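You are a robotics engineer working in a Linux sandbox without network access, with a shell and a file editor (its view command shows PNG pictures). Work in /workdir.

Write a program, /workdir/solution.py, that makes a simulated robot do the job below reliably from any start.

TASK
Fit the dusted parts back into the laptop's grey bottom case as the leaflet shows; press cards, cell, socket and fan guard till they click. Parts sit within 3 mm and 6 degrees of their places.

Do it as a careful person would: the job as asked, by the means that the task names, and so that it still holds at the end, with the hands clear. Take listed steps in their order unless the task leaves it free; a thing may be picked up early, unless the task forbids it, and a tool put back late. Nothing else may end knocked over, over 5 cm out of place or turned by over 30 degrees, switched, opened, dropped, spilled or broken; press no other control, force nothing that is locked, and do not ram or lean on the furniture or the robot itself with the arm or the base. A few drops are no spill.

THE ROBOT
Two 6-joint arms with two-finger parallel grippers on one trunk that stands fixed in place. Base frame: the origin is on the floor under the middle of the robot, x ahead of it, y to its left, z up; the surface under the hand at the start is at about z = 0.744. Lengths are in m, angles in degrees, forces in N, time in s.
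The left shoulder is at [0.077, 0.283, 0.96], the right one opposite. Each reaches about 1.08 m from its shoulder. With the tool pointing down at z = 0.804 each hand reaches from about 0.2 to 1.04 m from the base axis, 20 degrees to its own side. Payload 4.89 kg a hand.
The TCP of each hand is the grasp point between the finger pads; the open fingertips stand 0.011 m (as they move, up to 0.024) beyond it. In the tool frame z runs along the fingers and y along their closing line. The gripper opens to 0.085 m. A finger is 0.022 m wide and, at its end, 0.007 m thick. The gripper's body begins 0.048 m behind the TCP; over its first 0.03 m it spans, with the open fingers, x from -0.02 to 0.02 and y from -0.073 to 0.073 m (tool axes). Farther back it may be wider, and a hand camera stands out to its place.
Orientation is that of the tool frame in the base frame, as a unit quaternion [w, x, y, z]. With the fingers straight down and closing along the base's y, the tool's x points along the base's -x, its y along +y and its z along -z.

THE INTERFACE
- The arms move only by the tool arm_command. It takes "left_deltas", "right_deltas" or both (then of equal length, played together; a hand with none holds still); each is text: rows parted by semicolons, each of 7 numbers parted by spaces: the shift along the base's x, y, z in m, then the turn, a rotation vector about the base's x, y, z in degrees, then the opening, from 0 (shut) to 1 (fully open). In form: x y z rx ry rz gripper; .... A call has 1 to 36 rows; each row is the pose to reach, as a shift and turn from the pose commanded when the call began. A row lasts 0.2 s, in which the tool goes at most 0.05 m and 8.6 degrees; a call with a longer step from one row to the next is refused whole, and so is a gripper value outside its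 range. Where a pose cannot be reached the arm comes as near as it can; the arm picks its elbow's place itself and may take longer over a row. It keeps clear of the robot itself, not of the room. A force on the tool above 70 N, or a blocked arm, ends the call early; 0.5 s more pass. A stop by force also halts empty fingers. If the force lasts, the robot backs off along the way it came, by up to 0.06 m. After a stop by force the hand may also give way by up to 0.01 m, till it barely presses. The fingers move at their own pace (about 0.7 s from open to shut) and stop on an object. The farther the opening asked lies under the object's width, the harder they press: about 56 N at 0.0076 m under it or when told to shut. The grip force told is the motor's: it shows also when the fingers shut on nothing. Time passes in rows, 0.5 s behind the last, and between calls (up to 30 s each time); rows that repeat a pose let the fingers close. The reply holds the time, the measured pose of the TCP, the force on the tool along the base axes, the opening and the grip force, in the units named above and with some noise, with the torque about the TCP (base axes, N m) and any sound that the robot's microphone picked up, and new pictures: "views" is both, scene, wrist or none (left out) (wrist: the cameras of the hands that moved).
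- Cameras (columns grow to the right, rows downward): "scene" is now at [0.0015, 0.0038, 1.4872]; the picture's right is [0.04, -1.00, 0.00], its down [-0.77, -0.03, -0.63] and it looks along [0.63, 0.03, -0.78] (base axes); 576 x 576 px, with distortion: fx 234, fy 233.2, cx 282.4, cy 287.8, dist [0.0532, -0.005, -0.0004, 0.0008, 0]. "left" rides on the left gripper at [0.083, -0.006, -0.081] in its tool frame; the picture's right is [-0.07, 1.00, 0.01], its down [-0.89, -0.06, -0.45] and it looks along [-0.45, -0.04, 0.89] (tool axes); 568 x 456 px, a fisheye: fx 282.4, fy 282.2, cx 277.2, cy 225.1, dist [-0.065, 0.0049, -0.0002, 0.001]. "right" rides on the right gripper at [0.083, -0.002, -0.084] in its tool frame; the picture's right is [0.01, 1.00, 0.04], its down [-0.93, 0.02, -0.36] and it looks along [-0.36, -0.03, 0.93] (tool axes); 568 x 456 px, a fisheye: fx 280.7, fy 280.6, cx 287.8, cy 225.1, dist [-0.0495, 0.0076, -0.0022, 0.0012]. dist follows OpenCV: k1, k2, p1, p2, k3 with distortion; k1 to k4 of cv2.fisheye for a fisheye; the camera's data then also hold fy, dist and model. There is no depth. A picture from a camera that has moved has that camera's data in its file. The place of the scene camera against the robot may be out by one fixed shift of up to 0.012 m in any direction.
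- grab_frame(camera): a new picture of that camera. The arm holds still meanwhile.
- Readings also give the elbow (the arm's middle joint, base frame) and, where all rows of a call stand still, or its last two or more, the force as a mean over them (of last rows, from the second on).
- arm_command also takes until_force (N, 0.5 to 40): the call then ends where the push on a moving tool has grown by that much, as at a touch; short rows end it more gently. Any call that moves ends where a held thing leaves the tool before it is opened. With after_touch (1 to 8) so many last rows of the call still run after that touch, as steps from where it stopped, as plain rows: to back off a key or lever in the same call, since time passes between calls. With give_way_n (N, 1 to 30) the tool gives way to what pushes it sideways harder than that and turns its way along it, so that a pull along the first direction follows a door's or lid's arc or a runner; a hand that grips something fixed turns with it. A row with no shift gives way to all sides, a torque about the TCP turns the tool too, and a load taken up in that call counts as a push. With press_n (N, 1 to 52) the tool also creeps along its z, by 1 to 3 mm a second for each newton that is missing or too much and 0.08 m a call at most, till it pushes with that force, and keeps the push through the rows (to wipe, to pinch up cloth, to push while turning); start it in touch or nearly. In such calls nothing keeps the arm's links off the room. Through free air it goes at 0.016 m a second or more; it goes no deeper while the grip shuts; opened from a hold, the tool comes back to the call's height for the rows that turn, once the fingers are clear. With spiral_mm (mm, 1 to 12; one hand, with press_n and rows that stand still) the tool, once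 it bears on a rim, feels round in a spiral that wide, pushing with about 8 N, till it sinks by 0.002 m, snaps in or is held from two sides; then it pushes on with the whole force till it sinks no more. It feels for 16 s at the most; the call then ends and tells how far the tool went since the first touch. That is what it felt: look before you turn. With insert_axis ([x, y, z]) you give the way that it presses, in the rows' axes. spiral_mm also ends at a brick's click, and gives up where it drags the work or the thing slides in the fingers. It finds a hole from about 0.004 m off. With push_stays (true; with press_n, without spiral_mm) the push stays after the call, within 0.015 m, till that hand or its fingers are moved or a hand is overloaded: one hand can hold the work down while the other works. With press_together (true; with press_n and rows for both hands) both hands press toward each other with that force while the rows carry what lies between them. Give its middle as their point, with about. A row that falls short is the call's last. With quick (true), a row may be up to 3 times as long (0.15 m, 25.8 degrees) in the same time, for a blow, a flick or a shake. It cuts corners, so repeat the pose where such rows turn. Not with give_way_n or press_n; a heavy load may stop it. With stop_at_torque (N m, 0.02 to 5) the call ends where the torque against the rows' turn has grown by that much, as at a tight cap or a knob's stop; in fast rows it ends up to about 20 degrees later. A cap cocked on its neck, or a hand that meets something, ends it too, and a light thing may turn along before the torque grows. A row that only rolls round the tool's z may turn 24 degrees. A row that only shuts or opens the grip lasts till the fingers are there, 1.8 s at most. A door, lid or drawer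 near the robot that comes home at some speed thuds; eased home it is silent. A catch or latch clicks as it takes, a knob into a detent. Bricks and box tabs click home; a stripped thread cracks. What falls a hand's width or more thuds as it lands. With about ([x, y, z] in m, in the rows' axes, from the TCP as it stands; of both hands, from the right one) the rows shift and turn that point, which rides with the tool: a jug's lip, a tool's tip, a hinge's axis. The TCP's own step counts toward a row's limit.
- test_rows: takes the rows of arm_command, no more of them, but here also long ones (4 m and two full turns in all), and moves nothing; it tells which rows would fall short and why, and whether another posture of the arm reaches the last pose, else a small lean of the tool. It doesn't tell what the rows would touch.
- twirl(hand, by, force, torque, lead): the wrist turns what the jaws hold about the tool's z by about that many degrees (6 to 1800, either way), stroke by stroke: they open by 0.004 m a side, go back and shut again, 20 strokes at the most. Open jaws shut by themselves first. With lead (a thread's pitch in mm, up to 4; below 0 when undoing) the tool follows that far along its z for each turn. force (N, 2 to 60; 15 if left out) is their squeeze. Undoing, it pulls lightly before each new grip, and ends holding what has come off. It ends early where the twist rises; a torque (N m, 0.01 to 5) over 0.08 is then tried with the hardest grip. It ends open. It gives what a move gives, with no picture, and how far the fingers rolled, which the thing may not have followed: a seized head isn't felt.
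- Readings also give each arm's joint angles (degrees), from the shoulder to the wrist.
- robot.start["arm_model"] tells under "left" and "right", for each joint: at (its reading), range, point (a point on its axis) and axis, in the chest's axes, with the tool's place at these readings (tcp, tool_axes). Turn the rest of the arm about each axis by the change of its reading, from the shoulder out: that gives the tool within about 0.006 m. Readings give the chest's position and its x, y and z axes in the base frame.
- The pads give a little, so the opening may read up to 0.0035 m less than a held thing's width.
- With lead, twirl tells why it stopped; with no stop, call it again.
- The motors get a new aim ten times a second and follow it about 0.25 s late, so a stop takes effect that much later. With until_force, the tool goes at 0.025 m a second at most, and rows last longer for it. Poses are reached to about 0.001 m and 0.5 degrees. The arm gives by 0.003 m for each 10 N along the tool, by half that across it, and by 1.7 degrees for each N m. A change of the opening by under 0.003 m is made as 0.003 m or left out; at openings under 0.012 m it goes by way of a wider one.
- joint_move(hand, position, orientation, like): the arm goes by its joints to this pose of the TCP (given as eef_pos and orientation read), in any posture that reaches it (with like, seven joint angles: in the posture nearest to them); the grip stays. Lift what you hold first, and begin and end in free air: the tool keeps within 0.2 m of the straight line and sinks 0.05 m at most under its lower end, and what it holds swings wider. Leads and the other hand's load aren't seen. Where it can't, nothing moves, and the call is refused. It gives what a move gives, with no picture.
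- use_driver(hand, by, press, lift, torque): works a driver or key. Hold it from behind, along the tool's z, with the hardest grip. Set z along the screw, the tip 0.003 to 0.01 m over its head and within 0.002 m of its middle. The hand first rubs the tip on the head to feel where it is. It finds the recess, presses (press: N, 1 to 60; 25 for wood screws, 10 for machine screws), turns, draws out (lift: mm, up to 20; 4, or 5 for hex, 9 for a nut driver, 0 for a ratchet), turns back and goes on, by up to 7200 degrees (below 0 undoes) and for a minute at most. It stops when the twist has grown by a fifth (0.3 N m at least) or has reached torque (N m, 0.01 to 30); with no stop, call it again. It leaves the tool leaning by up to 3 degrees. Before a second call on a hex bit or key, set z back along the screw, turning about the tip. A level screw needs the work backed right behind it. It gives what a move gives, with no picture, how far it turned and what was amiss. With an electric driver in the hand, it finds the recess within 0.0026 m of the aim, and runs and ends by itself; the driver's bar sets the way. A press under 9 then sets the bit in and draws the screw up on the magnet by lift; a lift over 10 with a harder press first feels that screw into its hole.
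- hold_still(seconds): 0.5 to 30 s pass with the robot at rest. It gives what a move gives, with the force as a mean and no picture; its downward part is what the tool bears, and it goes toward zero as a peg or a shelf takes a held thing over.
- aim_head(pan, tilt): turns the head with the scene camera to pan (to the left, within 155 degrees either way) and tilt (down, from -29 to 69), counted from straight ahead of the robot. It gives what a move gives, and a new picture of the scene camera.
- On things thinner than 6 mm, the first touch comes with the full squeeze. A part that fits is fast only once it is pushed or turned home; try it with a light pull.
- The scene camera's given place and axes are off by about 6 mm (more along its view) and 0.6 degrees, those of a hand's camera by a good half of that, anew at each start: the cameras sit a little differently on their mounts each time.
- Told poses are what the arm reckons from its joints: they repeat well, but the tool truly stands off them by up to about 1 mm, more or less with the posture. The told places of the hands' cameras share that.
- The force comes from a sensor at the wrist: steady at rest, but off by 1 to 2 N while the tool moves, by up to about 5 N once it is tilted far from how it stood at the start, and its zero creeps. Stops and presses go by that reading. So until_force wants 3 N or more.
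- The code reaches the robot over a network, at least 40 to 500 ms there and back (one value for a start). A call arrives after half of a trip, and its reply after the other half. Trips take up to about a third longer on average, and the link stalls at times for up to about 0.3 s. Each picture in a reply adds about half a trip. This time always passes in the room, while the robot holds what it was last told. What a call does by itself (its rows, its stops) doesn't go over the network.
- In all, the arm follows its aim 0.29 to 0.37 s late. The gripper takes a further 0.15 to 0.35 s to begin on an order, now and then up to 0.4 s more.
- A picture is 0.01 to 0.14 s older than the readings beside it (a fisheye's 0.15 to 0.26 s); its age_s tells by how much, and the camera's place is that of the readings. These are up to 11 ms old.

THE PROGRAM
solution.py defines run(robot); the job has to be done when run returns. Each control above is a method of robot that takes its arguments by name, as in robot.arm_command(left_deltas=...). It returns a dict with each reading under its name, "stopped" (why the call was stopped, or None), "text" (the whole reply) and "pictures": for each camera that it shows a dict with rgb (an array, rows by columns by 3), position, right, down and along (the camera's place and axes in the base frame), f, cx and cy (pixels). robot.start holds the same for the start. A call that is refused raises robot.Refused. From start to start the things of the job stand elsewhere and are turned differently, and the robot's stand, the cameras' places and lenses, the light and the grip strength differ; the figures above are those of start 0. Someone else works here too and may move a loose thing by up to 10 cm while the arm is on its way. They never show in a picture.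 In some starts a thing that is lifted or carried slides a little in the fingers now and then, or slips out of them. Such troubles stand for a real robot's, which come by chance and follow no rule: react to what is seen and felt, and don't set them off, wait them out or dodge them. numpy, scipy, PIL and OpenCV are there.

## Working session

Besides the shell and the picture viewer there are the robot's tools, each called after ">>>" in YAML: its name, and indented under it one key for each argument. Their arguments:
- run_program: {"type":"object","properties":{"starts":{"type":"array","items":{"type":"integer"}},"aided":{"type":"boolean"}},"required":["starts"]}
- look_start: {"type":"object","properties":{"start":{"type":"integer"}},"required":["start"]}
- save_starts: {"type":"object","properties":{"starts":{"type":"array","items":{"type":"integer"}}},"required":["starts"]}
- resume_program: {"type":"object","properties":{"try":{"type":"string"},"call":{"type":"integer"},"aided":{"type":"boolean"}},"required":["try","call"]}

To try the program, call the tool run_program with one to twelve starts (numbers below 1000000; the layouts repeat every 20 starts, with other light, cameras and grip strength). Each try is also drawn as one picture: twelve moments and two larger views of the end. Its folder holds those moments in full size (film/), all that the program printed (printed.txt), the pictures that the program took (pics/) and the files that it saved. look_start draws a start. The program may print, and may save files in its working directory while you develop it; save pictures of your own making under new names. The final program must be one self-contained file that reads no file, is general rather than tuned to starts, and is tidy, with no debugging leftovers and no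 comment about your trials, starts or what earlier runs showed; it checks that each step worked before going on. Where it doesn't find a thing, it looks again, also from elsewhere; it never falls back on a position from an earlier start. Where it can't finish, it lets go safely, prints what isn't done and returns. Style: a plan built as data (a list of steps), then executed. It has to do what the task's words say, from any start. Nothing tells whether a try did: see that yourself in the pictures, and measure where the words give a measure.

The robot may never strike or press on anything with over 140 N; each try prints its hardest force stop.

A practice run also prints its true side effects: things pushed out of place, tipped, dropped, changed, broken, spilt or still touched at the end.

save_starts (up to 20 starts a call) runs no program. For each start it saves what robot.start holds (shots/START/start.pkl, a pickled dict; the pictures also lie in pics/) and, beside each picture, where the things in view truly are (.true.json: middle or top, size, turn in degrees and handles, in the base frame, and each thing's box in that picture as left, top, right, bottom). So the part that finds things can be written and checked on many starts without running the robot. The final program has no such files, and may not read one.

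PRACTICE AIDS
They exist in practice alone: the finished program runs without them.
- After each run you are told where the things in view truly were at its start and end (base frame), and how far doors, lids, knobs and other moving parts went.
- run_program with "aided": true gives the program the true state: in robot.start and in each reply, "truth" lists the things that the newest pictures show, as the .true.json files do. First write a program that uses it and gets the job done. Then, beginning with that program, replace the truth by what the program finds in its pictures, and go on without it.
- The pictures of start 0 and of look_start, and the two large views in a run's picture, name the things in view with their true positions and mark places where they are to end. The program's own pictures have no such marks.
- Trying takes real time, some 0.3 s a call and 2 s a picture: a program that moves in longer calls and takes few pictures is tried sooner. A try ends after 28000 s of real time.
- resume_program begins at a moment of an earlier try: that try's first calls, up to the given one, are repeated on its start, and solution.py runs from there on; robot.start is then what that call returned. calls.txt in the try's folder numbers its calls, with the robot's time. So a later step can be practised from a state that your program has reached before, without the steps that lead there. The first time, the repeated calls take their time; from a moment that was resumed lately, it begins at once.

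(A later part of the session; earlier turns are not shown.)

View /workdir/v/a.png

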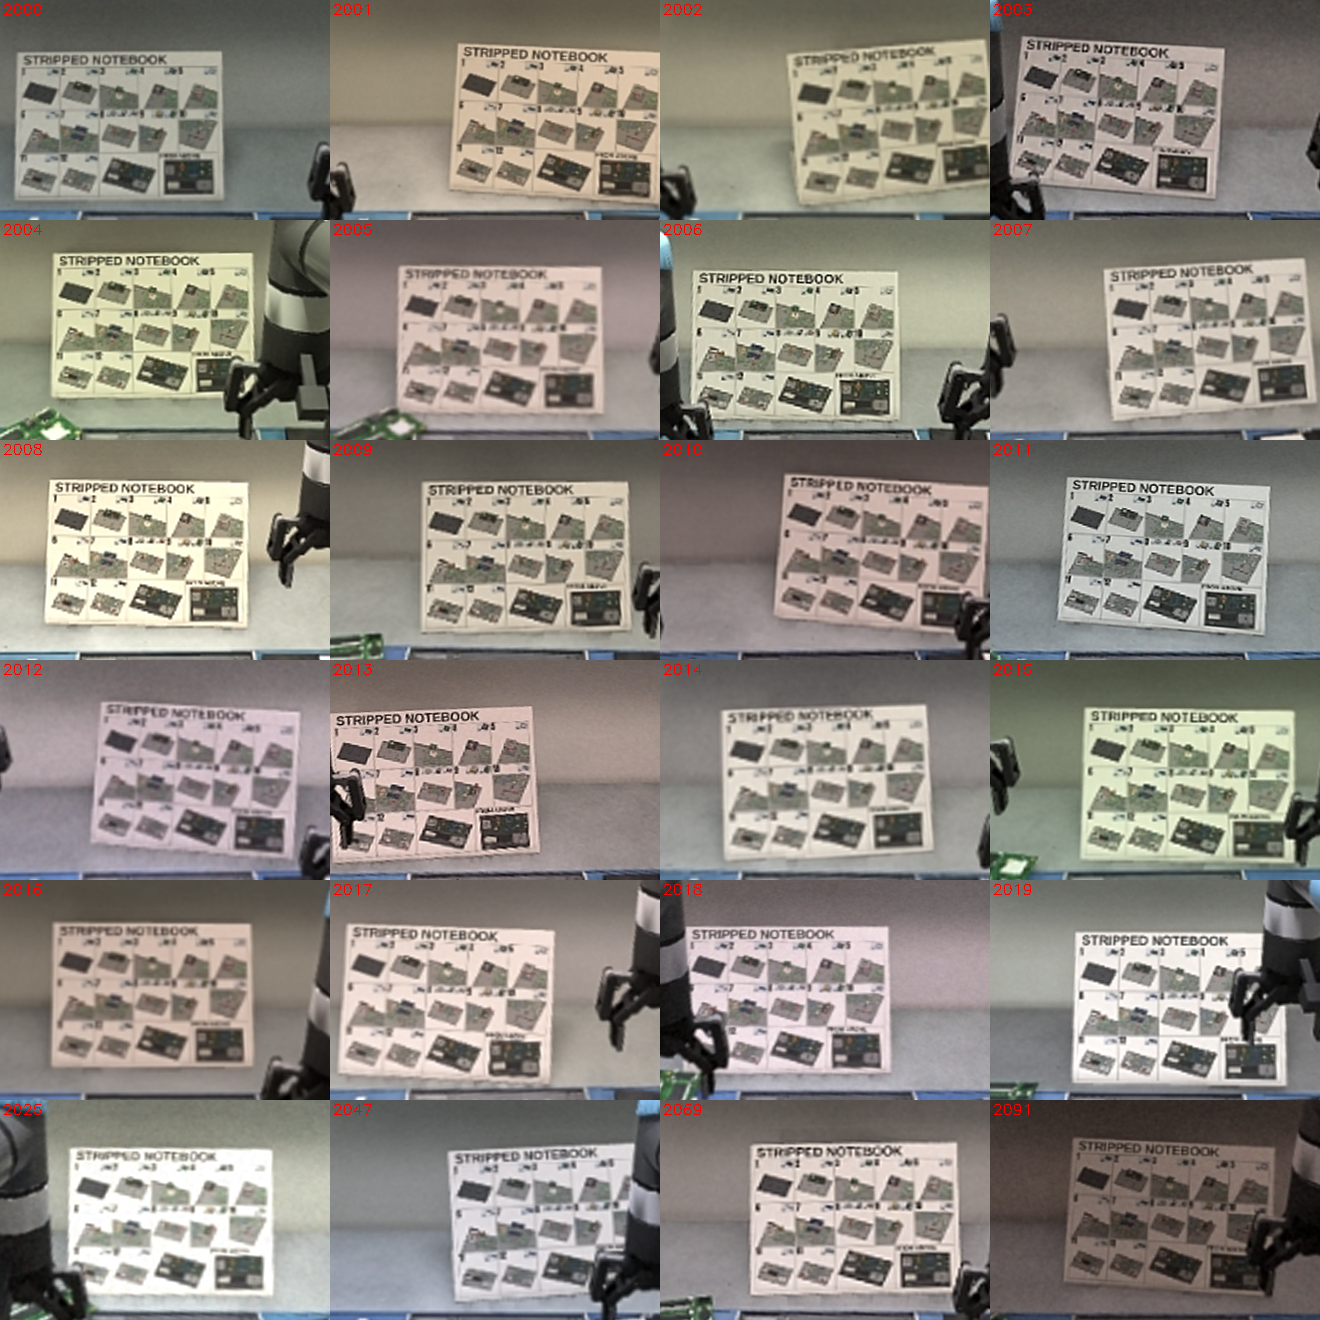

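>>> run_program:
  starts: [3000,3001,3002,3003,3004,3005,3006,3007,3008,3009,3010,3011]

```text
start 3000: the program ran to its end; ended at 1020 s after 576 calls; force stops 0; side effects: none; picture: runs/063_start3000/film.png
truly, at the start (base frame, m): dusted mainboard middle [0.716, 0.294, 0.767], turned -172.0 degrees; laptop processor middle [0.631, 0.192, 0.76], turned 100.0 degrees; copper heat pipe middle [0.732, 0.393, 0.757], turned 87.0 degrees; laptop fan middle [0.648, 0.409, 0.755], turned 168.0 degrees; laptop battery middle [0.903, -0.225, 0.756], turned 92.0 degrees; laptop disk middle [0.818, -0.19, 0.763], turned 85.0 degrees; laptop speaker middle [0.724, -0.155, 0.755], turned -141.0 degrees; laptop speaker middle [0.663, -0.26, 0.755], turned -64.0 degrees; port board middle [0.815, -0.306, 0.762], turned -87.0 degrees; steel fan guard middle [0.644, 0.331, 0.759], turned 98.0 degrees; laptop memory card middle [0.641, 0.109, 0.759], turned 64.0 degrees; laptop memory card middle [0.645, 0.01, 0.759], turned 99.0 degrees; wireless card middle [0.644, -0.069, 0.759], turned 73.0 degrees; flash card middle [0.652, -0.127, 0.759], turned -93.0 degrees; charging socket middle [0.591, -0.009, 0.75], turned 18.0 degrees; blue work tray middle [0.771, 0.062, 0.753], turned -87.0 degrees
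truly, at the end (base frame, m): dusted mainboard middle [0.863, 0.056, 0.764], turned -87.0 degrees; laptop processor middle [0.882, 0.112, 0.762], turned -87.0 degrees; copper heat pipe middle [0.879, 0.159, 0.763], turned -86.0 degrees; laptop fan middle [0.856, 0.192, 0.76], turned -87.0 degrees; laptop battery middle [0.76, 0.115, 0.761], turned -87.0 degrees; laptop disk middle [0.769, -0.043, 0.764], turned -87.0 degrees; laptop speaker middle [0.72, -0.053, 0.76], turned -87.0 degrees; laptop speaker middle [0.709, 0.171, 0.76], turned -86.0 degrees; port board middle [0.857, -0.069, 0.761], turned -86.0 degrees; steel fan guard middle [0.856, 0.192, 0.763], turned 94.0 degrees; laptop memory card middle [0.896, 0.036, 0.762], turned -87.0 degrees; laptop memory card middle [0.84, 0.033, 0.762], turned -87.0 degrees; wireless card middle [0.827, 0.126, 0.762], turned -86.0 degrees; flash card middle [0.844, -0.024, 0.762], turned -87.0 degrees; clock cell middle [0.904, -0.02, 0.761], turned -83.0 degrees; charging socket middle [0.914, -0.07, 0.761], turned -87.0 degrees

start 3001: the program ran to its end; ended at 1002 s after 584 calls; force stops 0; side effects: none; picture: runs/063_start3001/film.png
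truly, at the start (base frame, m): dusted mainboard middle [0.663, 0.25, 0.768], turned 126.0 degrees; laptop processor middle [0.582, 0.085, 0.757], turned -75.0 degrees; copper heat pipe middle [0.674, 0.262, 0.753], turned 90.0 degrees; laptop fan middle [0.602, 0.322, 0.752], turned -91.0 degrees; laptop battery middle [0.815, -0.349, 0.753], turned 85.0 degrees; laptop disk middle [0.731, -0.282, 0.761], turned -88.0 degrees; laptop speaker middle [0.596, -0.326, 0.753], turned -5.0 degrees; laptop speaker middle [0.57, -0.371, 0.753], turned -3.0 degrees; port board middle [0.717, -0.412, 0.76], turned -86.0 degrees; steel fan guard middle [0.598, 0.223, 0.757], turned -86.0 degrees; laptop memory card middle [0.583, 0.011, 0.757], turned 90.0 degrees; laptop memory card middle [0.574, -0.084, 0.757], turned 86.0 degrees; wireless card middle [0.576, -0.172, 0.757], turned -71.0 degrees; flash card middle [0.569, -0.231, 0.757], turned -88.0 degrees; clock cell middle [0.581, 0.152, 0.757], turned 90.0 degrees; charging socket middle [0.753, -0.489, 0.747], turned -2.0 degrees
truly, at the end (base frame, m): dusted mainboard middle [0.799, -0.066, 0.762], turned -91.0 degrees; laptop processor middle [0.821, -0.012, 0.76], turned -91.0 degrees; copper heat pipe middle [0.824, 0.035, 0.76], turned -91.0 degrees; laptop fan middle [0.804, 0.069, 0.757], turned -91.0 degrees; laptop battery middle [0.701, 0.002, 0.758], turned -91.0 degrees; laptop disk middle [0.697, -0.157, 0.762], turned -91.0 degrees; laptop speaker middle [0.655, 0.061, 0.758], turned 89.0 degrees; laptop speaker middle [0.648, -0.163, 0.758], turned -91.0 degrees; port board middle [0.782, -0.191, 0.759], turned -91.0 degrees; steel fan guard middle [0.804, 0.069, 0.761], turned -91.0 degrees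; laptop memory card middle [0.83, -0.089, 0.759], turned -91.0 degrees; laptop memory card middle [0.774, -0.088, 0.759], turned -91.0 degrees; wireless card middle [0.768, 0.006, 0.759], turned -91.0 degrees; flash card middle [0.773, -0.145, 0.759], turned -91.0 degrees; clock cell middle [0.834, -0.146, 0.759], turned 178.0 degrees; charging socket middle [0.839, -0.196, 0.758], turned -92.0 degrees

start 3002: the program ran to its end; ended at 1092 s after 517 calls; force stops 0; side effects: none; picture: runs/063_start3002/film.png
truly, at the start (base frame, m): dusted mainboard middle [0.777, 0.366, 0.76], turned -152.0 degrees; laptop processor middle [0.674, 0.169, 0.749], turned 109.0 degrees; copper heat pipe middle [0.77, 0.345, 0.746], turned -80.0 degrees; laptop fan middle [0.688, 0.41, 0.744], turned -140.0 degrees; laptop battery middle [0.935, -0.288, 0.745], turned 93.0 degrees; laptop disk middle [0.777, -0.211, 0.751], turned 112.0 degrees; laptop speaker middle [0.754, -0.354, 0.745], turned 126.0 degrees; laptop speaker middle [0.67, -0.26, 0.745], turned -35.0 degrees; port board middle [0.828, -0.349, 0.752], turned -8.0 degrees; steel fan guard middle [0.694, 0.308, 0.749], turned 82.0 degrees; laptop memory card middle [0.674, 0.096, 0.749], turned -75.0 degrees; laptop memory card middle [0.67, -0.007, 0.749], turned -125.0 degrees; wireless card middle [0.679, -0.088, 0.749], turned 78.0 degrees; flash card middle [0.674, -0.155, 0.749], turned -79.0 degrees; clock cell middle [0.673, 0.231, 0.749], turned 79.0 degrees; charging socket middle [0.701, -0.355, 0.745], turned -154.0 degrees
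truly, at the end (base frame, m): dusted mainboard middle [0.896, 0.019, 0.754], turned -90.0 degrees; laptop processor middle [0.919, 0.074, 0.752], turned -90.0 degrees; copper heat pipe middle [0.92, 0.122, 0.752], turned -91.0 degrees; laptop fan middle [0.9, 0.155, 0.749], turned -90.0 degrees; laptop battery middle [0.799, 0.086, 0.75], turned -90.0 degrees; laptop disk middle [0.797, -0.073, 0.754], turned -90.0 degrees; laptop speaker middle [0.748, -0.079, 0.75], turned 90.0 degrees; laptop speaker middle [0.751, 0.144, 0.75], turned -90.0 degrees; port board middle [0.882, -0.105, 0.751], turned -90.0 degrees; steel fan guard middle [0.9, 0.155, 0.753], turned 90.0 degrees; laptop memory card middle [0.928, -0.003, 0.751], turned -90.0 degrees; laptop memory card middle [0.872, -0.003, 0.751], turned -90.0 degrees; wireless card middle [0.865, 0.091, 0.751], turned -90.0 degrees; flash card middle [0.872, -0.06, 0.751], turned -90.0 degrees; clock cell middle [0.933, -0.06, 0.751], turned -165.0 degrees; blue plug middle [0.652, -0.567, 0.738], turned 35.0 degrees

start 3003: the program ran to its end; ended at 1446 s after 691 calls; force stops 0; side effects: none; picture: runs/063_start3003/film.png
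truly, at the start (base frame, m): dusted mainboard middle [0.764, 0.004, 0.767], turned 84.0 degrees; laptop processor middle [0.655, -0.051, 0.756], turned -105.0 degrees; copper heat pipe middle [0.773, 0.12, 0.753], turned -90.0 degrees; laptop fan middle [0.701, 0.191, 0.751], turned -85.0 degrees; laptop battery middle [0.875, -0.516, 0.752], turned 85.0 degrees; laptop disk middle [0.793, -0.472, 0.76], turned 89.0 degrees; laptop speaker middle [0.709, -0.419, 0.752], turned 127.0 degrees; laptop speaker middle [0.677, -0.563, 0.752], turned 3.0 degrees; port board middle [0.766, -0.592, 0.758], turned 25.0 degrees; steel fan guard middle [0.687, 0.078, 0.756], turned 79.0 degrees; laptop memory card middle [0.658, -0.137, 0.756], turned 119.0 degrees; laptop memory card middle [0.654, -0.235, 0.756], turned 78.0 degrees; wireless card middle [0.642, -0.311, 0.756], turned -85.0 degrees; flash card middle [0.639, -0.377, 0.756], turned -75.0 degrees; clock cell middle [0.664, 0.008, 0.756], turned 82.0 degrees; charging socket middle [0.648, -0.531, 0.752], turned 94.0 degrees
truly, at the end (base frame, m): dusted mainboard middle [0.872, -0.219, 0.761], turned -93.0 degrees; laptop processor middle [0.897, -0.166, 0.759], turned -93.0 degrees; copper heat pipe middle [0.9, -0.118, 0.759], turned -93.0 degrees; laptop fan middle [0.883, -0.084, 0.756], turned -94.0 degrees; laptop battery middle [0.777, -0.147, 0.757], turned -94.0 degrees; laptop disk middle [0.766, -0.305, 0.761], turned -94.0 degrees; laptop speaker middle [0.734, -0.086, 0.757], turned -93.0 degrees; laptop speaker middle [0.717, -0.31, 0.757], turned 86.0 degrees; port board middle [0.851, -0.343, 0.758], turned -94.0 degrees; steel fan guard middle [0.883, -0.084, 0.76], turned 86.0 degrees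; laptop memory card middle [0.847, -0.24, 0.758], turned -93.0 degrees; laptop memory card middle [0.903, -0.243, 0.758], turned -94.0 degrees; wireless card middle [0.845, -0.146, 0.758], turned -93.0 degrees; flash card middle [0.844, -0.297, 0.758], turned -93.0 degrees; clock cell middle [0.905, -0.3, 0.758], turned 86.0 degrees; charging socket middle [0.907, -0.351, 0.757], turned -94.0 degrees

start 3004: the program ran to its end; ended at 1137 s after 589 calls; force stops 0; side effects: none; picture: runs/063_start3004/film.png
truly, at the start (base frame, m): dusted mainboard middle [0.855, 0.288, 0.773], turned 135.0 degrees; laptop processor middle [0.607, 0.157, 0.764], turned 91.0 degrees; copper heat pipe middle [0.711, 0.331, 0.761], turned -88.0 degrees; laptop fan middle [0.622, 0.401, 0.759], turned -163.0 degrees; laptop battery middle [0.886, -0.295, 0.76], turned 88.0 degrees; laptop disk middle [0.773, -0.268, 0.767], turned 96.0 degrees; laptop speaker middle [0.668, -0.192, 0.759], turned 91.0 degrees; laptop speaker middle [0.63, -0.342, 0.759], turned -85.0 degrees; port board middle [0.781, -0.358, 0.767], turned 100.0 degrees; steel fan guard middle [0.625, 0.292, 0.763], turned -81.0 degrees; laptop memory card middle [0.611, 0.077, 0.763], turned 101.0 degrees; laptop memory card middle [0.621, -0.024, 0.763], turned 88.0 degrees; wireless card middle [0.62, -0.102, 0.763], turned -107.0 degrees; flash card middle [0.619, -0.165, 0.763], turned 90.0 degrees; clock cell middle [0.61, 0.215, 0.763], turned -108.0 degrees; charging socket middle [0.634, -0.248, 0.76], turned 134.0 degrees
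truly, at the end (base frame, m): dusted mainboard middle [0.839, 0.01, 0.768], turned -88.0 degrees; laptop processor middle [0.859, 0.066, 0.766], turned -88.0 degrees; copper heat pipe middle [0.858, 0.113, 0.767], turned -88.0 degrees; laptop fan middle [0.837, 0.147, 0.764], turned -88.0 degrees; laptop battery middle [0.739, 0.073, 0.765], turned -88.0 degrees; laptop disk middle [0.743, -0.086, 0.768], turned -88.0 degrees; laptop speaker middle [0.689, 0.13, 0.764], turned 92.0 degrees; laptop speaker middle [0.694, -0.094, 0.764], turned -88.0 degrees; port board middle [0.829, -0.115, 0.766], turned -88.0 degrees; steel fan guard middle [0.837, 0.147, 0.768], turned -88.0 degrees; laptop memory card middle [0.871, -0.011, 0.766], turned -88.0 degrees; laptop memory card middle [0.816, -0.013, 0.766], turned -88.0 degrees; wireless card middle [0.804, 0.081, 0.766], turned -88.0 degrees; flash card middle [0.817, -0.07, 0.766], turned -88.0 degrees; clock cell middle [0.878, -0.068, 0.766], turned -6.0 degrees; charging socket middle [0.887, -0.117, 0.765], turned -88.0 degrees
The processor: stopped in row 19 (left hand): the held thing left the tool; the commanded pose is now the measured one.
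The fan: it has been moved.
The memory card: stopped in row 4 (left hand): the held thing left the tool; the commanded pose is now the measured one.
The disk: it didn't come up.

start 3005: the program ran to its end; ended at 980 s after 574 calls; force stops 0; side effects: none; picture: runs/063_start3005/film.png
truly, at the start (base frame, m): dusted mainboard middle [0.955, 0.2, 0.768], turned 136.0 degrees; laptop processor middle [0.699, 0.074, 0.759], turned 93.0 degrees; copper heat pipe middle [0.791, 0.23, 0.756], turned 77.0 degrees; laptop fan middle [0.696, 0.293, 0.754], turned 154.0 degrees; laptop battery middle [0.967, -0.342, 0.755], turned 110.0 degrees; laptop disk middle [0.851, -0.31, 0.762], turned 97.0 degrees; laptop speaker middle [0.731, -0.443, 0.754], turned 45.0 degrees; laptop speaker middle [0.8, -0.393, 0.754], turned 122.0 degrees; port board middle [0.883, -0.45, 0.76], turned 138.0 degrees; steel fan guard middle [0.702, 0.208, 0.758], turned 94.0 degrees; laptop memory card middle [0.701, -0.007, 0.758], turned 83.0 degrees; laptop memory card middle [0.707, -0.11, 0.758], turned 84.0 degrees; wireless card middle [0.718, -0.187, 0.758], turned 85.0 degrees; flash card middle [0.723, -0.247, 0.758], turned -57.0 degrees; clock cell middle [0.692, 0.131, 0.758], turned -99.0 degrees; charging socket middle [0.706, -0.346, 0.755], turned 167.0 degrees
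truly, at the end (base frame, m): dusted mainboard middle [0.926, -0.063, 0.763], turned -86.0 degrees; laptop processor middle [0.943, -0.007, 0.761], turned -86.0 degrees; copper heat pipe middle [0.941, 0.041, 0.761], turned -85.0 degrees; laptop fan middle [0.919, 0.071, 0.759], turned -86.0 degrees; laptop battery middle [0.823, -0.005, 0.76], turned -86.0 degrees; laptop disk middle [0.834, -0.163, 0.763], turned -86.0 degrees; laptop speaker middle [0.785, -0.174, 0.759], turned 94.0 degrees; laptop speaker middle [0.771, 0.05, 0.759], turned 94.0 degrees; port board middle [0.921, -0.19, 0.76], turned -86.0 degrees; steel fan guard middle [0.919, 0.071, 0.762], turned 94.0 degrees; laptop memory card middle [0.959, -0.083, 0.761], turned -86.0 degrees; laptop memory card middle [0.903, -0.087, 0.761], turned -86.0 degrees; wireless card middle [0.888, 0.006, 0.761], turned -86.0 degrees; flash card middle [0.908, -0.144, 0.761], turned -86.0 degrees; clock cell middle [0.968, -0.139, 0.76], turned -12.0 degrees; blue plug middle [0.713, -0.557, 0.747], turned 4.0 degrees

start 3006: the program ran to its end; ended at 1046 s after 593 calls; force stops 0; side effects: none; picture: runs/063_start3006/film.png
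truly, at the start (base frame, m): dusted mainboard middle [0.689, 0.214, 0.761], turned -83.0 degrees; laptop processor middle [0.671, 0.092, 0.751], turned 90.0 degrees; copper heat pipe middle [0.772, 0.215, 0.745], turned -85.0 degrees; laptop fan middle [0.771, 0.355, 0.746], turned -15.0 degrees; laptop battery middle [0.978, -0.301, 0.748], turned 92.0 degrees; laptop disk middle [0.872, -0.288, 0.755], turned -35.0 degrees; laptop speaker middle [0.764, -0.324, 0.747], turned -22.0 degrees; laptop speaker middle [0.794, -0.392, 0.747], turned -97.0 degrees; port board middle [0.868, -0.387, 0.754], turned 39.0 degrees; laptop memory card middle [0.684, 0.019, 0.751], turned 109.0 degrees; laptop memory card middle [0.689, -0.083, 0.751], turned -77.0 degrees; wireless card middle [0.705, -0.164, 0.751], turned -86.0 degrees; flash card middle [0.708, -0.219, 0.751], turned -86.0 degrees; charging socket middle [0.742, -0.359, 0.747], turned -97.0 degrees; blue plug middle [0.724, -0.566, 0.74], turned 22.0 degrees; blue work tray middle [0.817, -0.026, 0.744], turned -83.0 degrees
truly, at the end (base frame, m): dusted mainboard middle [0.91, -0.028, 0.756], turned -83.0 degrees; laptop processor middle [0.926, 0.029, 0.754], turned -83.0 degrees; copper heat pipe middle [0.92, 0.076, 0.754], turned -82.0 degrees; laptop fan middle [0.895, 0.107, 0.751], turned -83.0 degrees; laptop battery middle [0.804, 0.027, 0.753], turned -83.0 degrees; laptop disk middle [0.822, -0.131, 0.756], turned -83.0 degrees; laptop speaker middle [0.774, -0.145, 0.752], turned -83.0 degrees; laptop speaker middle [0.749, 0.078, 0.752], turned -83.0 degrees; port board middle [0.911, -0.153, 0.753], turned -83.0 degrees; steel fan guard middle [0.895, 0.107, 0.755], turned 97.0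 degrees; laptop memory card middle [0.944, -0.046, 0.754], turned -83.0 degrees; laptop memory card middle [0.888, -0.053, 0.754], turned -83.0 degrees; wireless card middle [0.869, 0.04, 0.754], turned -83.0 degrees; flash card middle [0.895, -0.109, 0.754], turned -83.0 degrees; clock cell middle [0.956, -0.102, 0.753], turned 114.0 degrees; blue plug middle [0.724, -0.566, 0.74], turned 22.0 degrees

start 3007: the program ran to its end; ended at 1074 s after 594 calls; force stops 0; side effects: none; picture: runs/063_start3007/film.png
truly, at the start (base frame, m): dusted mainboard middle [0.82, 0.325, 0.775], turned 98.0 degrees; laptop processor middle [0.682, 0.122, 0.764], turned 76.0 degrees; laptop fan middle [0.695, 0.327, 0.759], turned -102.0 degrees; laptop battery middle [0.926, -0.313, 0.76], turned -84.0 degrees; laptop disk middle [0.811, -0.319, 0.768], turned -176.0 degrees; laptop speaker middle [0.715, -0.403, 0.76], turned -47.0 degrees; laptop speaker middle [0.677, -0.282, 0.76], turned 13.0 degrees; port board middle [0.805, -0.397, 0.767], turned 74.0 degrees; steel fan guard middle [0.699, 0.25, 0.764], turned -94.0 degrees; laptop memory card middle [0.676, 0.033, 0.764], turned 88.0 degrees; laptop memory card middle [0.68, -0.06, 0.764], turned -87.0 degrees; wireless card middle [0.67, -0.139, 0.764], turned -99.0 degrees; flash card middle [0.672, -0.209, 0.764], turned -67.0 degrees; clock cell middle [0.678, 0.178, 0.764], turned -79.0 degrees; charging socket middle [0.65, -0.365, 0.76], turned 130.0 degrees
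truly, at the end (base frame, m): dusted mainboard middle [0.898, -0.039, 0.769], turned -91.0 degrees; laptop processor middle [0.921, 0.016, 0.767], turned -91.0 degrees; copper heat pipe middle [0.922, 0.063, 0.767], turned -91.0 degrees; laptop fan middle [0.902, 0.097, 0.764], turned -91.0 degrees; laptop battery middle [0.801, 0.029, 0.765], turned -91.0 degrees; laptop disk middle [0.797, -0.13, 0.769], turned -91.0 degrees; laptop speaker middle [0.747, -0.137, 0.765], turned -91.0 degrees; laptop speaker middle [0.754, 0.087, 0.765], turned 89.0 degrees; port board middle [0.882, -0.164, 0.766], turned -91.0 degrees; steel fan guard middle [0.902, 0.097, 0.768], turned -91.0 degrees; laptop memory card middle [0.929, -0.062, 0.767], turned -91.0 degrees; laptop memory card middle [0.873, -0.06, 0.767], turned -91.0 degrees; wireless card middle [0.868, 0.034, 0.767], turned -91.0 degrees; flash card middle [0.872, -0.117, 0.767], turned -92.0 degrees; clock cell middle [0.933, -0.119, 0.766], turned -70.0 degrees; charging socket middle [0.939, -0.169, 0.765], turned -92.0 degrees
The processor: stopped in row 14 (left hand): the held thing left the tool; the commanded pose is now the measured one.

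start 3008: the program ran to its end; ended at 1413 s after 720 calls; force stops 0; side effects: none; picture: runs/063_start3008/film.png
truly, at the start (base frame, m): dusted mainboard middle [0.793, 0.161, 0.758], turned -14.0 degrees; laptop processor middle [0.627, 0.051, 0.748], turned 70.0 degrees; copper heat pipe middle [0.751, 0.215, 0.744], turned 85.0 degrees; laptop fan middle [0.68, 0.268, 0.743], turned -111.0 degrees; laptop battery middle [0.841, -0.39, 0.744], turned 84.0 degrees; laptop disk middle [0.731, -0.336, 0.751], turned -48.0 degrees; laptop speaker middle [0.627, -0.404, 0.743], turned 164.0 degrees; laptop speaker middle [0.594, -0.452, 0.743], turned 12.0 degrees; port board middle [0.722, -0.462, 0.75], turned 115.0 degrees; steel fan guard middle [0.66, 0.182, 0.747], turned 82.0 degrees; laptop memory card middle [0.622, -0.023, 0.747], turned -109.0 degrees; laptop memory card middle [0.611, -0.124, 0.747], turned 87.0 degrees; wireless card middle [0.607, -0.21, 0.747], turned -87.0 degrees; flash card middle [0.605, -0.271, 0.747], turned -84.0 degrees; clock cell middle [0.635, 0.111, 0.747], turned 79.0 degrees; charging socket middle [0.559, -0.144, 0.738], turned 90.0 degrees
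truly, at the end (base frame, m): dusted mainboard middle [0.837, -0.119, 0.752], turned -96.0 degrees; laptop processor middle [0.865, -0.067, 0.75], turned -96.0 degrees; copper heat pipe middle [0.87, -0.019, 0.75], turned -95.0 degrees; laptop fan middle [0.851, 0.016, 0.748], turned -95.0 degrees; laptop battery middle [0.744, -0.044, 0.749], turned -95.0 degrees; laptop disk middle [0.729, -0.202, 0.752], turned -95.0 degrees; laptop speaker middle [0.679, -0.204, 0.748], turned 84.0 degrees; laptop speaker middle [0.702, 0.019, 0.748], turned 84.0 degrees; port board middle [0.811, -0.242, 0.749], turned -95.0 degrees; steel fan guard middle [0.851, 0.016, 0.751], turned 85.0 degrees; laptop memory card middle [0.867, -0.144, 0.75], turned -96.0 degrees; laptop memory card middle [0.811, -0.138, 0.75], turned -96.0 degrees; wireless card middle [0.812, -0.044, 0.75], turned -96.0 degrees; flash card middle [0.805, -0.195, 0.75], turned -96.0 degrees; clock cell middle [0.866, -0.201, 0.749], turned 131.0 degrees; charging socket middle [0.868, -0.252, 0.749], turned -95.0 degrees
The processor: stopped in row 10 (left hand): the held thing left the tool; the commanded pose is now the measured one.
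The fan: stopped in row 12 (left hand): the held thing left the tool; the commanded pose is now the measured one.
The memory card: stopped in row 6 (right hand): the held thing left the tool; the commanded pose is now the measured one.
The cell: it isn't in its seat.
The cell: the fingers missed it.

start 3009: the program ran to its end; ended at 925 s after 528 calls; force stops 0; side effects: none; picture: runs/063_start3009/film.png
truly, at the start (base frame, m): dusted mainboard middle [0.868, 0.349, 0.765], turned -76.0 degrees; laptop processor middle [0.598, 0.178, 0.758], turned -112.0 degrees; copper heat pipe middle [0.698, 0.348, 0.754], turned -89.0 degrees; laptop fan middle [0.615, 0.418, 0.753], turned 120.0 degrees; laptop battery middle [0.856, -0.28, 0.754], turned 89.0 degrees; laptop disk middle [0.757, -0.204, 0.761], turned -179.0 degrees; laptop speaker middle [0.607, -0.258, 0.753], turned 106.0 degrees; laptop speaker middle [0.681, -0.334, 0.753], turned 119.0 degrees; port board middle [0.753, -0.333, 0.76], turned -89.0 degrees; steel fan guard middle [0.612, 0.308, 0.757], turned -97.0 degrees; laptop memory card middle [0.599, 0.091, 0.757], turned -95.0 degrees; laptop memory card middle [0.597, -0.002, 0.757], turned 74.0 degrees; wireless card middle [0.601, -0.083, 0.757], turned 65.0 degrees; flash card middle [0.606, -0.148, 0.757], turned -112.0 degrees; clock cell middle [0.594, 0.232, 0.757], turned -69.0 degrees; charging socket middle [0.638, -0.32, 0.754], turned 99.0 degrees
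truly, at the end (base frame, m): dusted mainboard middle [0.819, 0.026, 0.762], turned -90.0 degrees; laptop processor middle [0.841, 0.081, 0.76], turned -90.0 degrees; copper heat pipe middle [0.841, 0.128, 0.76], turned -89.0 degrees; laptop fan middle [0.819, 0.161, 0.758], turned -89.0 degrees; laptop battery middle [0.719, 0.091, 0.759], turned -89.0 degrees; laptop disk middle [0.72, -0.068, 0.762], turned -89.0 degrees; laptop speaker middle [0.671, 0.148, 0.758], turned 91.0 degrees; laptop speaker middle [0.671, -0.077, 0.758], turned 91.0 degrees; port board middle [0.807, -0.1, 0.759], turned -90.0 degrees; steel fan guard middle [0.819, 0.161, 0.761], turned -89.0 degrees; laptop memory card middle [0.851, 0.004, 0.76], turned -90.0 degrees; laptop memory card middle [0.795, 0.004, 0.76], turned -90.0 degrees; wireless card middle [0.786, 0.098, 0.76], turned -89.0 degrees; flash card middle [0.795, -0.053, 0.76], turned -90.0 degrees; clock cell middle [0.856, -0.053, 0.759], turned -154.0 degrees; charging socket middle [0.864, -0.103, 0.759], turned -90.0 degrees

start 3010: the program ran to its end; ended at 1005 s after 552 calls; force stops 0; side effects: none; picture: runs/063_start3010/film.png
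truly, at the start (base frame, m): dusted mainboard middle [0.775, 0.259, 0.762], turned -145.0 degrees; laptop processor middle [0.61, 0.052, 0.751], turned -109.0 degrees; copper heat pipe middle [0.71, 0.232, 0.748], turned -97.0 degrees; laptop fan middle [0.622, 0.286, 0.746], turned -20.0 degrees; laptop battery middle [0.871, -0.36, 0.747], turned 93.0 degrees; laptop disk middle [0.752, -0.34, 0.754], turned 66.0 degrees; laptop speaker middle [0.671, -0.311, 0.746], turned -70.0 degrees; laptop speaker middle [0.634, -0.458, 0.746], turned -44.0 degrees; port board middle [0.774, -0.439, 0.754], turned -107.0 degrees; steel fan guard middle [0.622, 0.195, 0.75], turned -89.0 degrees; laptop memory card middle [0.611, -0.021, 0.75], turned 86.0 degrees; laptop memory card middle [0.613, -0.124, 0.75], turned -86.0 degrees; wireless card middle [0.613, -0.205, 0.75], turned -84.0 degrees; flash card middle [0.619, -0.26, 0.75], turned 93.0 degrees; clock cell middle [0.608, 0.119, 0.75], turned -63.0 degrees; charging socket middle [0.62, -0.371, 0.747], turned -173.0 degrees
truly, at the end (base frame, m): dusted mainboard middle [0.834, -0.09, 0.755], turned -89.0 degrees; laptop processor middle [0.855, -0.035, 0.753], turned -89.0 degrees; copper heat pipe middle [0.855, 0.012, 0.754], turned -89.0 degrees; laptop fan middle [0.832, 0.045, 0.751], turned -89.0 degrees; laptop battery middle [0.733, -0.026, 0.752], turned -89.0 degrees; laptop disk middle [0.735, -0.185, 0.755], turned -89.0 degrees; laptop speaker middle [0.687, -0.193, 0.751], turned -89.0 degrees; laptop speaker middle [0.684, 0.031, 0.751], turned -89.0 degrees; port board middle [0.822, -0.216, 0.753], turned -89.0 degrees; steel fan guard middle [0.832, 0.045, 0.755], turned -89.0 degrees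; laptop memory card middle [0.866, -0.112, 0.753], turned -89.0 degrees; laptop memory card middle [0.81, -0.113, 0.753], turned -89.0 degrees; wireless card middle [0.801, -0.019, 0.753], turned -89.0 degrees; flash card middle [0.811, -0.17, 0.753], turned -89.0 degrees; clock cell middle [0.872, -0.169, 0.753], turned -67.0 degrees; charging socket middle [0.879, -0.218, 0.752], turned -90.0 degrees

start 3011: the program ran to its end; ended at 1067 s after 585 calls; force stops 0; side effects: none; picture: runs/063_start3011/film.png
truly, at the start (base frame, m): dusted mainboard middle [0.698, 0.265, 0.775], turned 143.0 degrees; laptop processor middle [0.519, 0.071, 0.764], turned -99.0 degrees; copper heat pipe middle [0.618, 0.243, 0.761], turned -88.0 degrees; laptop fan middle [0.505, 0.301, 0.759], turned -175.0 degrees; laptop battery middle [0.781, -0.375, 0.76], turned 96.0 degrees; laptop disk middle [0.682, -0.311, 0.768], turned 111.0 degrees; laptop speaker middle [0.533, -0.403, 0.76], turned -46.0 degrees; laptop speaker middle [0.599, -0.283, 0.76], turned 100.0 degrees; port board middle [0.688, -0.438, 0.767], turned -88.0 degrees; steel fan guard middle [0.531, 0.203, 0.764], turned -89.0 degrees; laptop memory card middle [0.52, -0.017, 0.764], turned -95.0 degrees; laptop memory card middle [0.522, -0.108, 0.764], turned 80.0 degrees; wireless card middle [0.529, -0.189, 0.764], turned 62.0 degrees; flash card middle [0.534, -0.25, 0.764], turned -82.0 degrees; clock cell middle [0.516, 0.128, 0.764], turned -104.0 degrees; charging socket middle [0.597, -0.356, 0.76], turned -134.0 degrees
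truly, at the end (base frame, m): dusted mainboard middle [0.746, -0.077, 0.769], turned -88.0 degrees; laptop processor middle [0.766, -0.022, 0.767], turned -89.0 degrees; copper heat pipe middle [0.766, 0.025, 0.767], turned -88.0 degrees; laptop fan middle [0.745, 0.058, 0.764], turned -88.0 degrees; laptop battery middle [0.645, -0.014, 0.765], turned -88.0 degrees; laptop disk middle [0.65, -0.174, 0.769], turned -88.0 degrees; laptop speaker middle [0.596, 0.041, 0.765], turned -88.0 degrees; laptop speaker middle [0.601, -0.183, 0.765], turned 91.0 degrees; port board middle [0.737, -0.203, 0.766], turned -88.0 degrees; steel fan guard middle [0.745, 0.058, 0.768], turned -88.0 degrees; laptop memory card middle [0.779, -0.099, 0.766], turned -89.0 degrees; laptop memory card middle [0.723, -0.1, 0.766], turned -88.0 degrees; wireless card middle [0.712, -0.006, 0.766], turned -88.0 degrees; flash card middle [0.724, -0.157, 0.766], turned -88.0 degrees; clock cell middle [0.785, -0.155, 0.766], turned 155.0 degrees; blue plug middle [0.514, -0.663, 0.753], turned 2.0 degrees
The memory card: stopped in row 22 (left hand): the held thing left the tool; the commanded pose is now the measured one.
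The battery: stopped in row 21 (right hand): the held thing left the tool; the commanded pose is now the measured one.
```

```bash
cd /workdir; ls runs | tail -13; ls runs/063_start3002 runs/063_start3002/film; ls runs/063_start3002/pics | tail -8; ls runs/063_start3002/pics | wc -l; cmp solution.py runs/063_start3002/solution.py && echo same; cat src/p[1-9]*.py | cmp - solution.py && echo clean build
```

```text
062_start2117
063_start3000
063_start3001
063_start3002
063_start3003
063_start3004
063_start3005
063_start3006
063_start3007
063_start3008
063_start3009
063_start3010
063_start3011
runs/063_start3002:
calls.txt
film
film.png
pics
printed.txt
solution.py

runs/063_start3002/film:
00_0s.png
01_42s.png
02_86s.png
03_133s.png
04_193s.png
05_277s.png
06_350s.png
07_495s.png
08_679s.png
09_838s.png
10_981s.png
11_1092s.png
564_right.json
564_right.png
566_right.json
566_right.png
568_right.json
568_right.png
570_right.json
570_right.png
330
same
clean build
```

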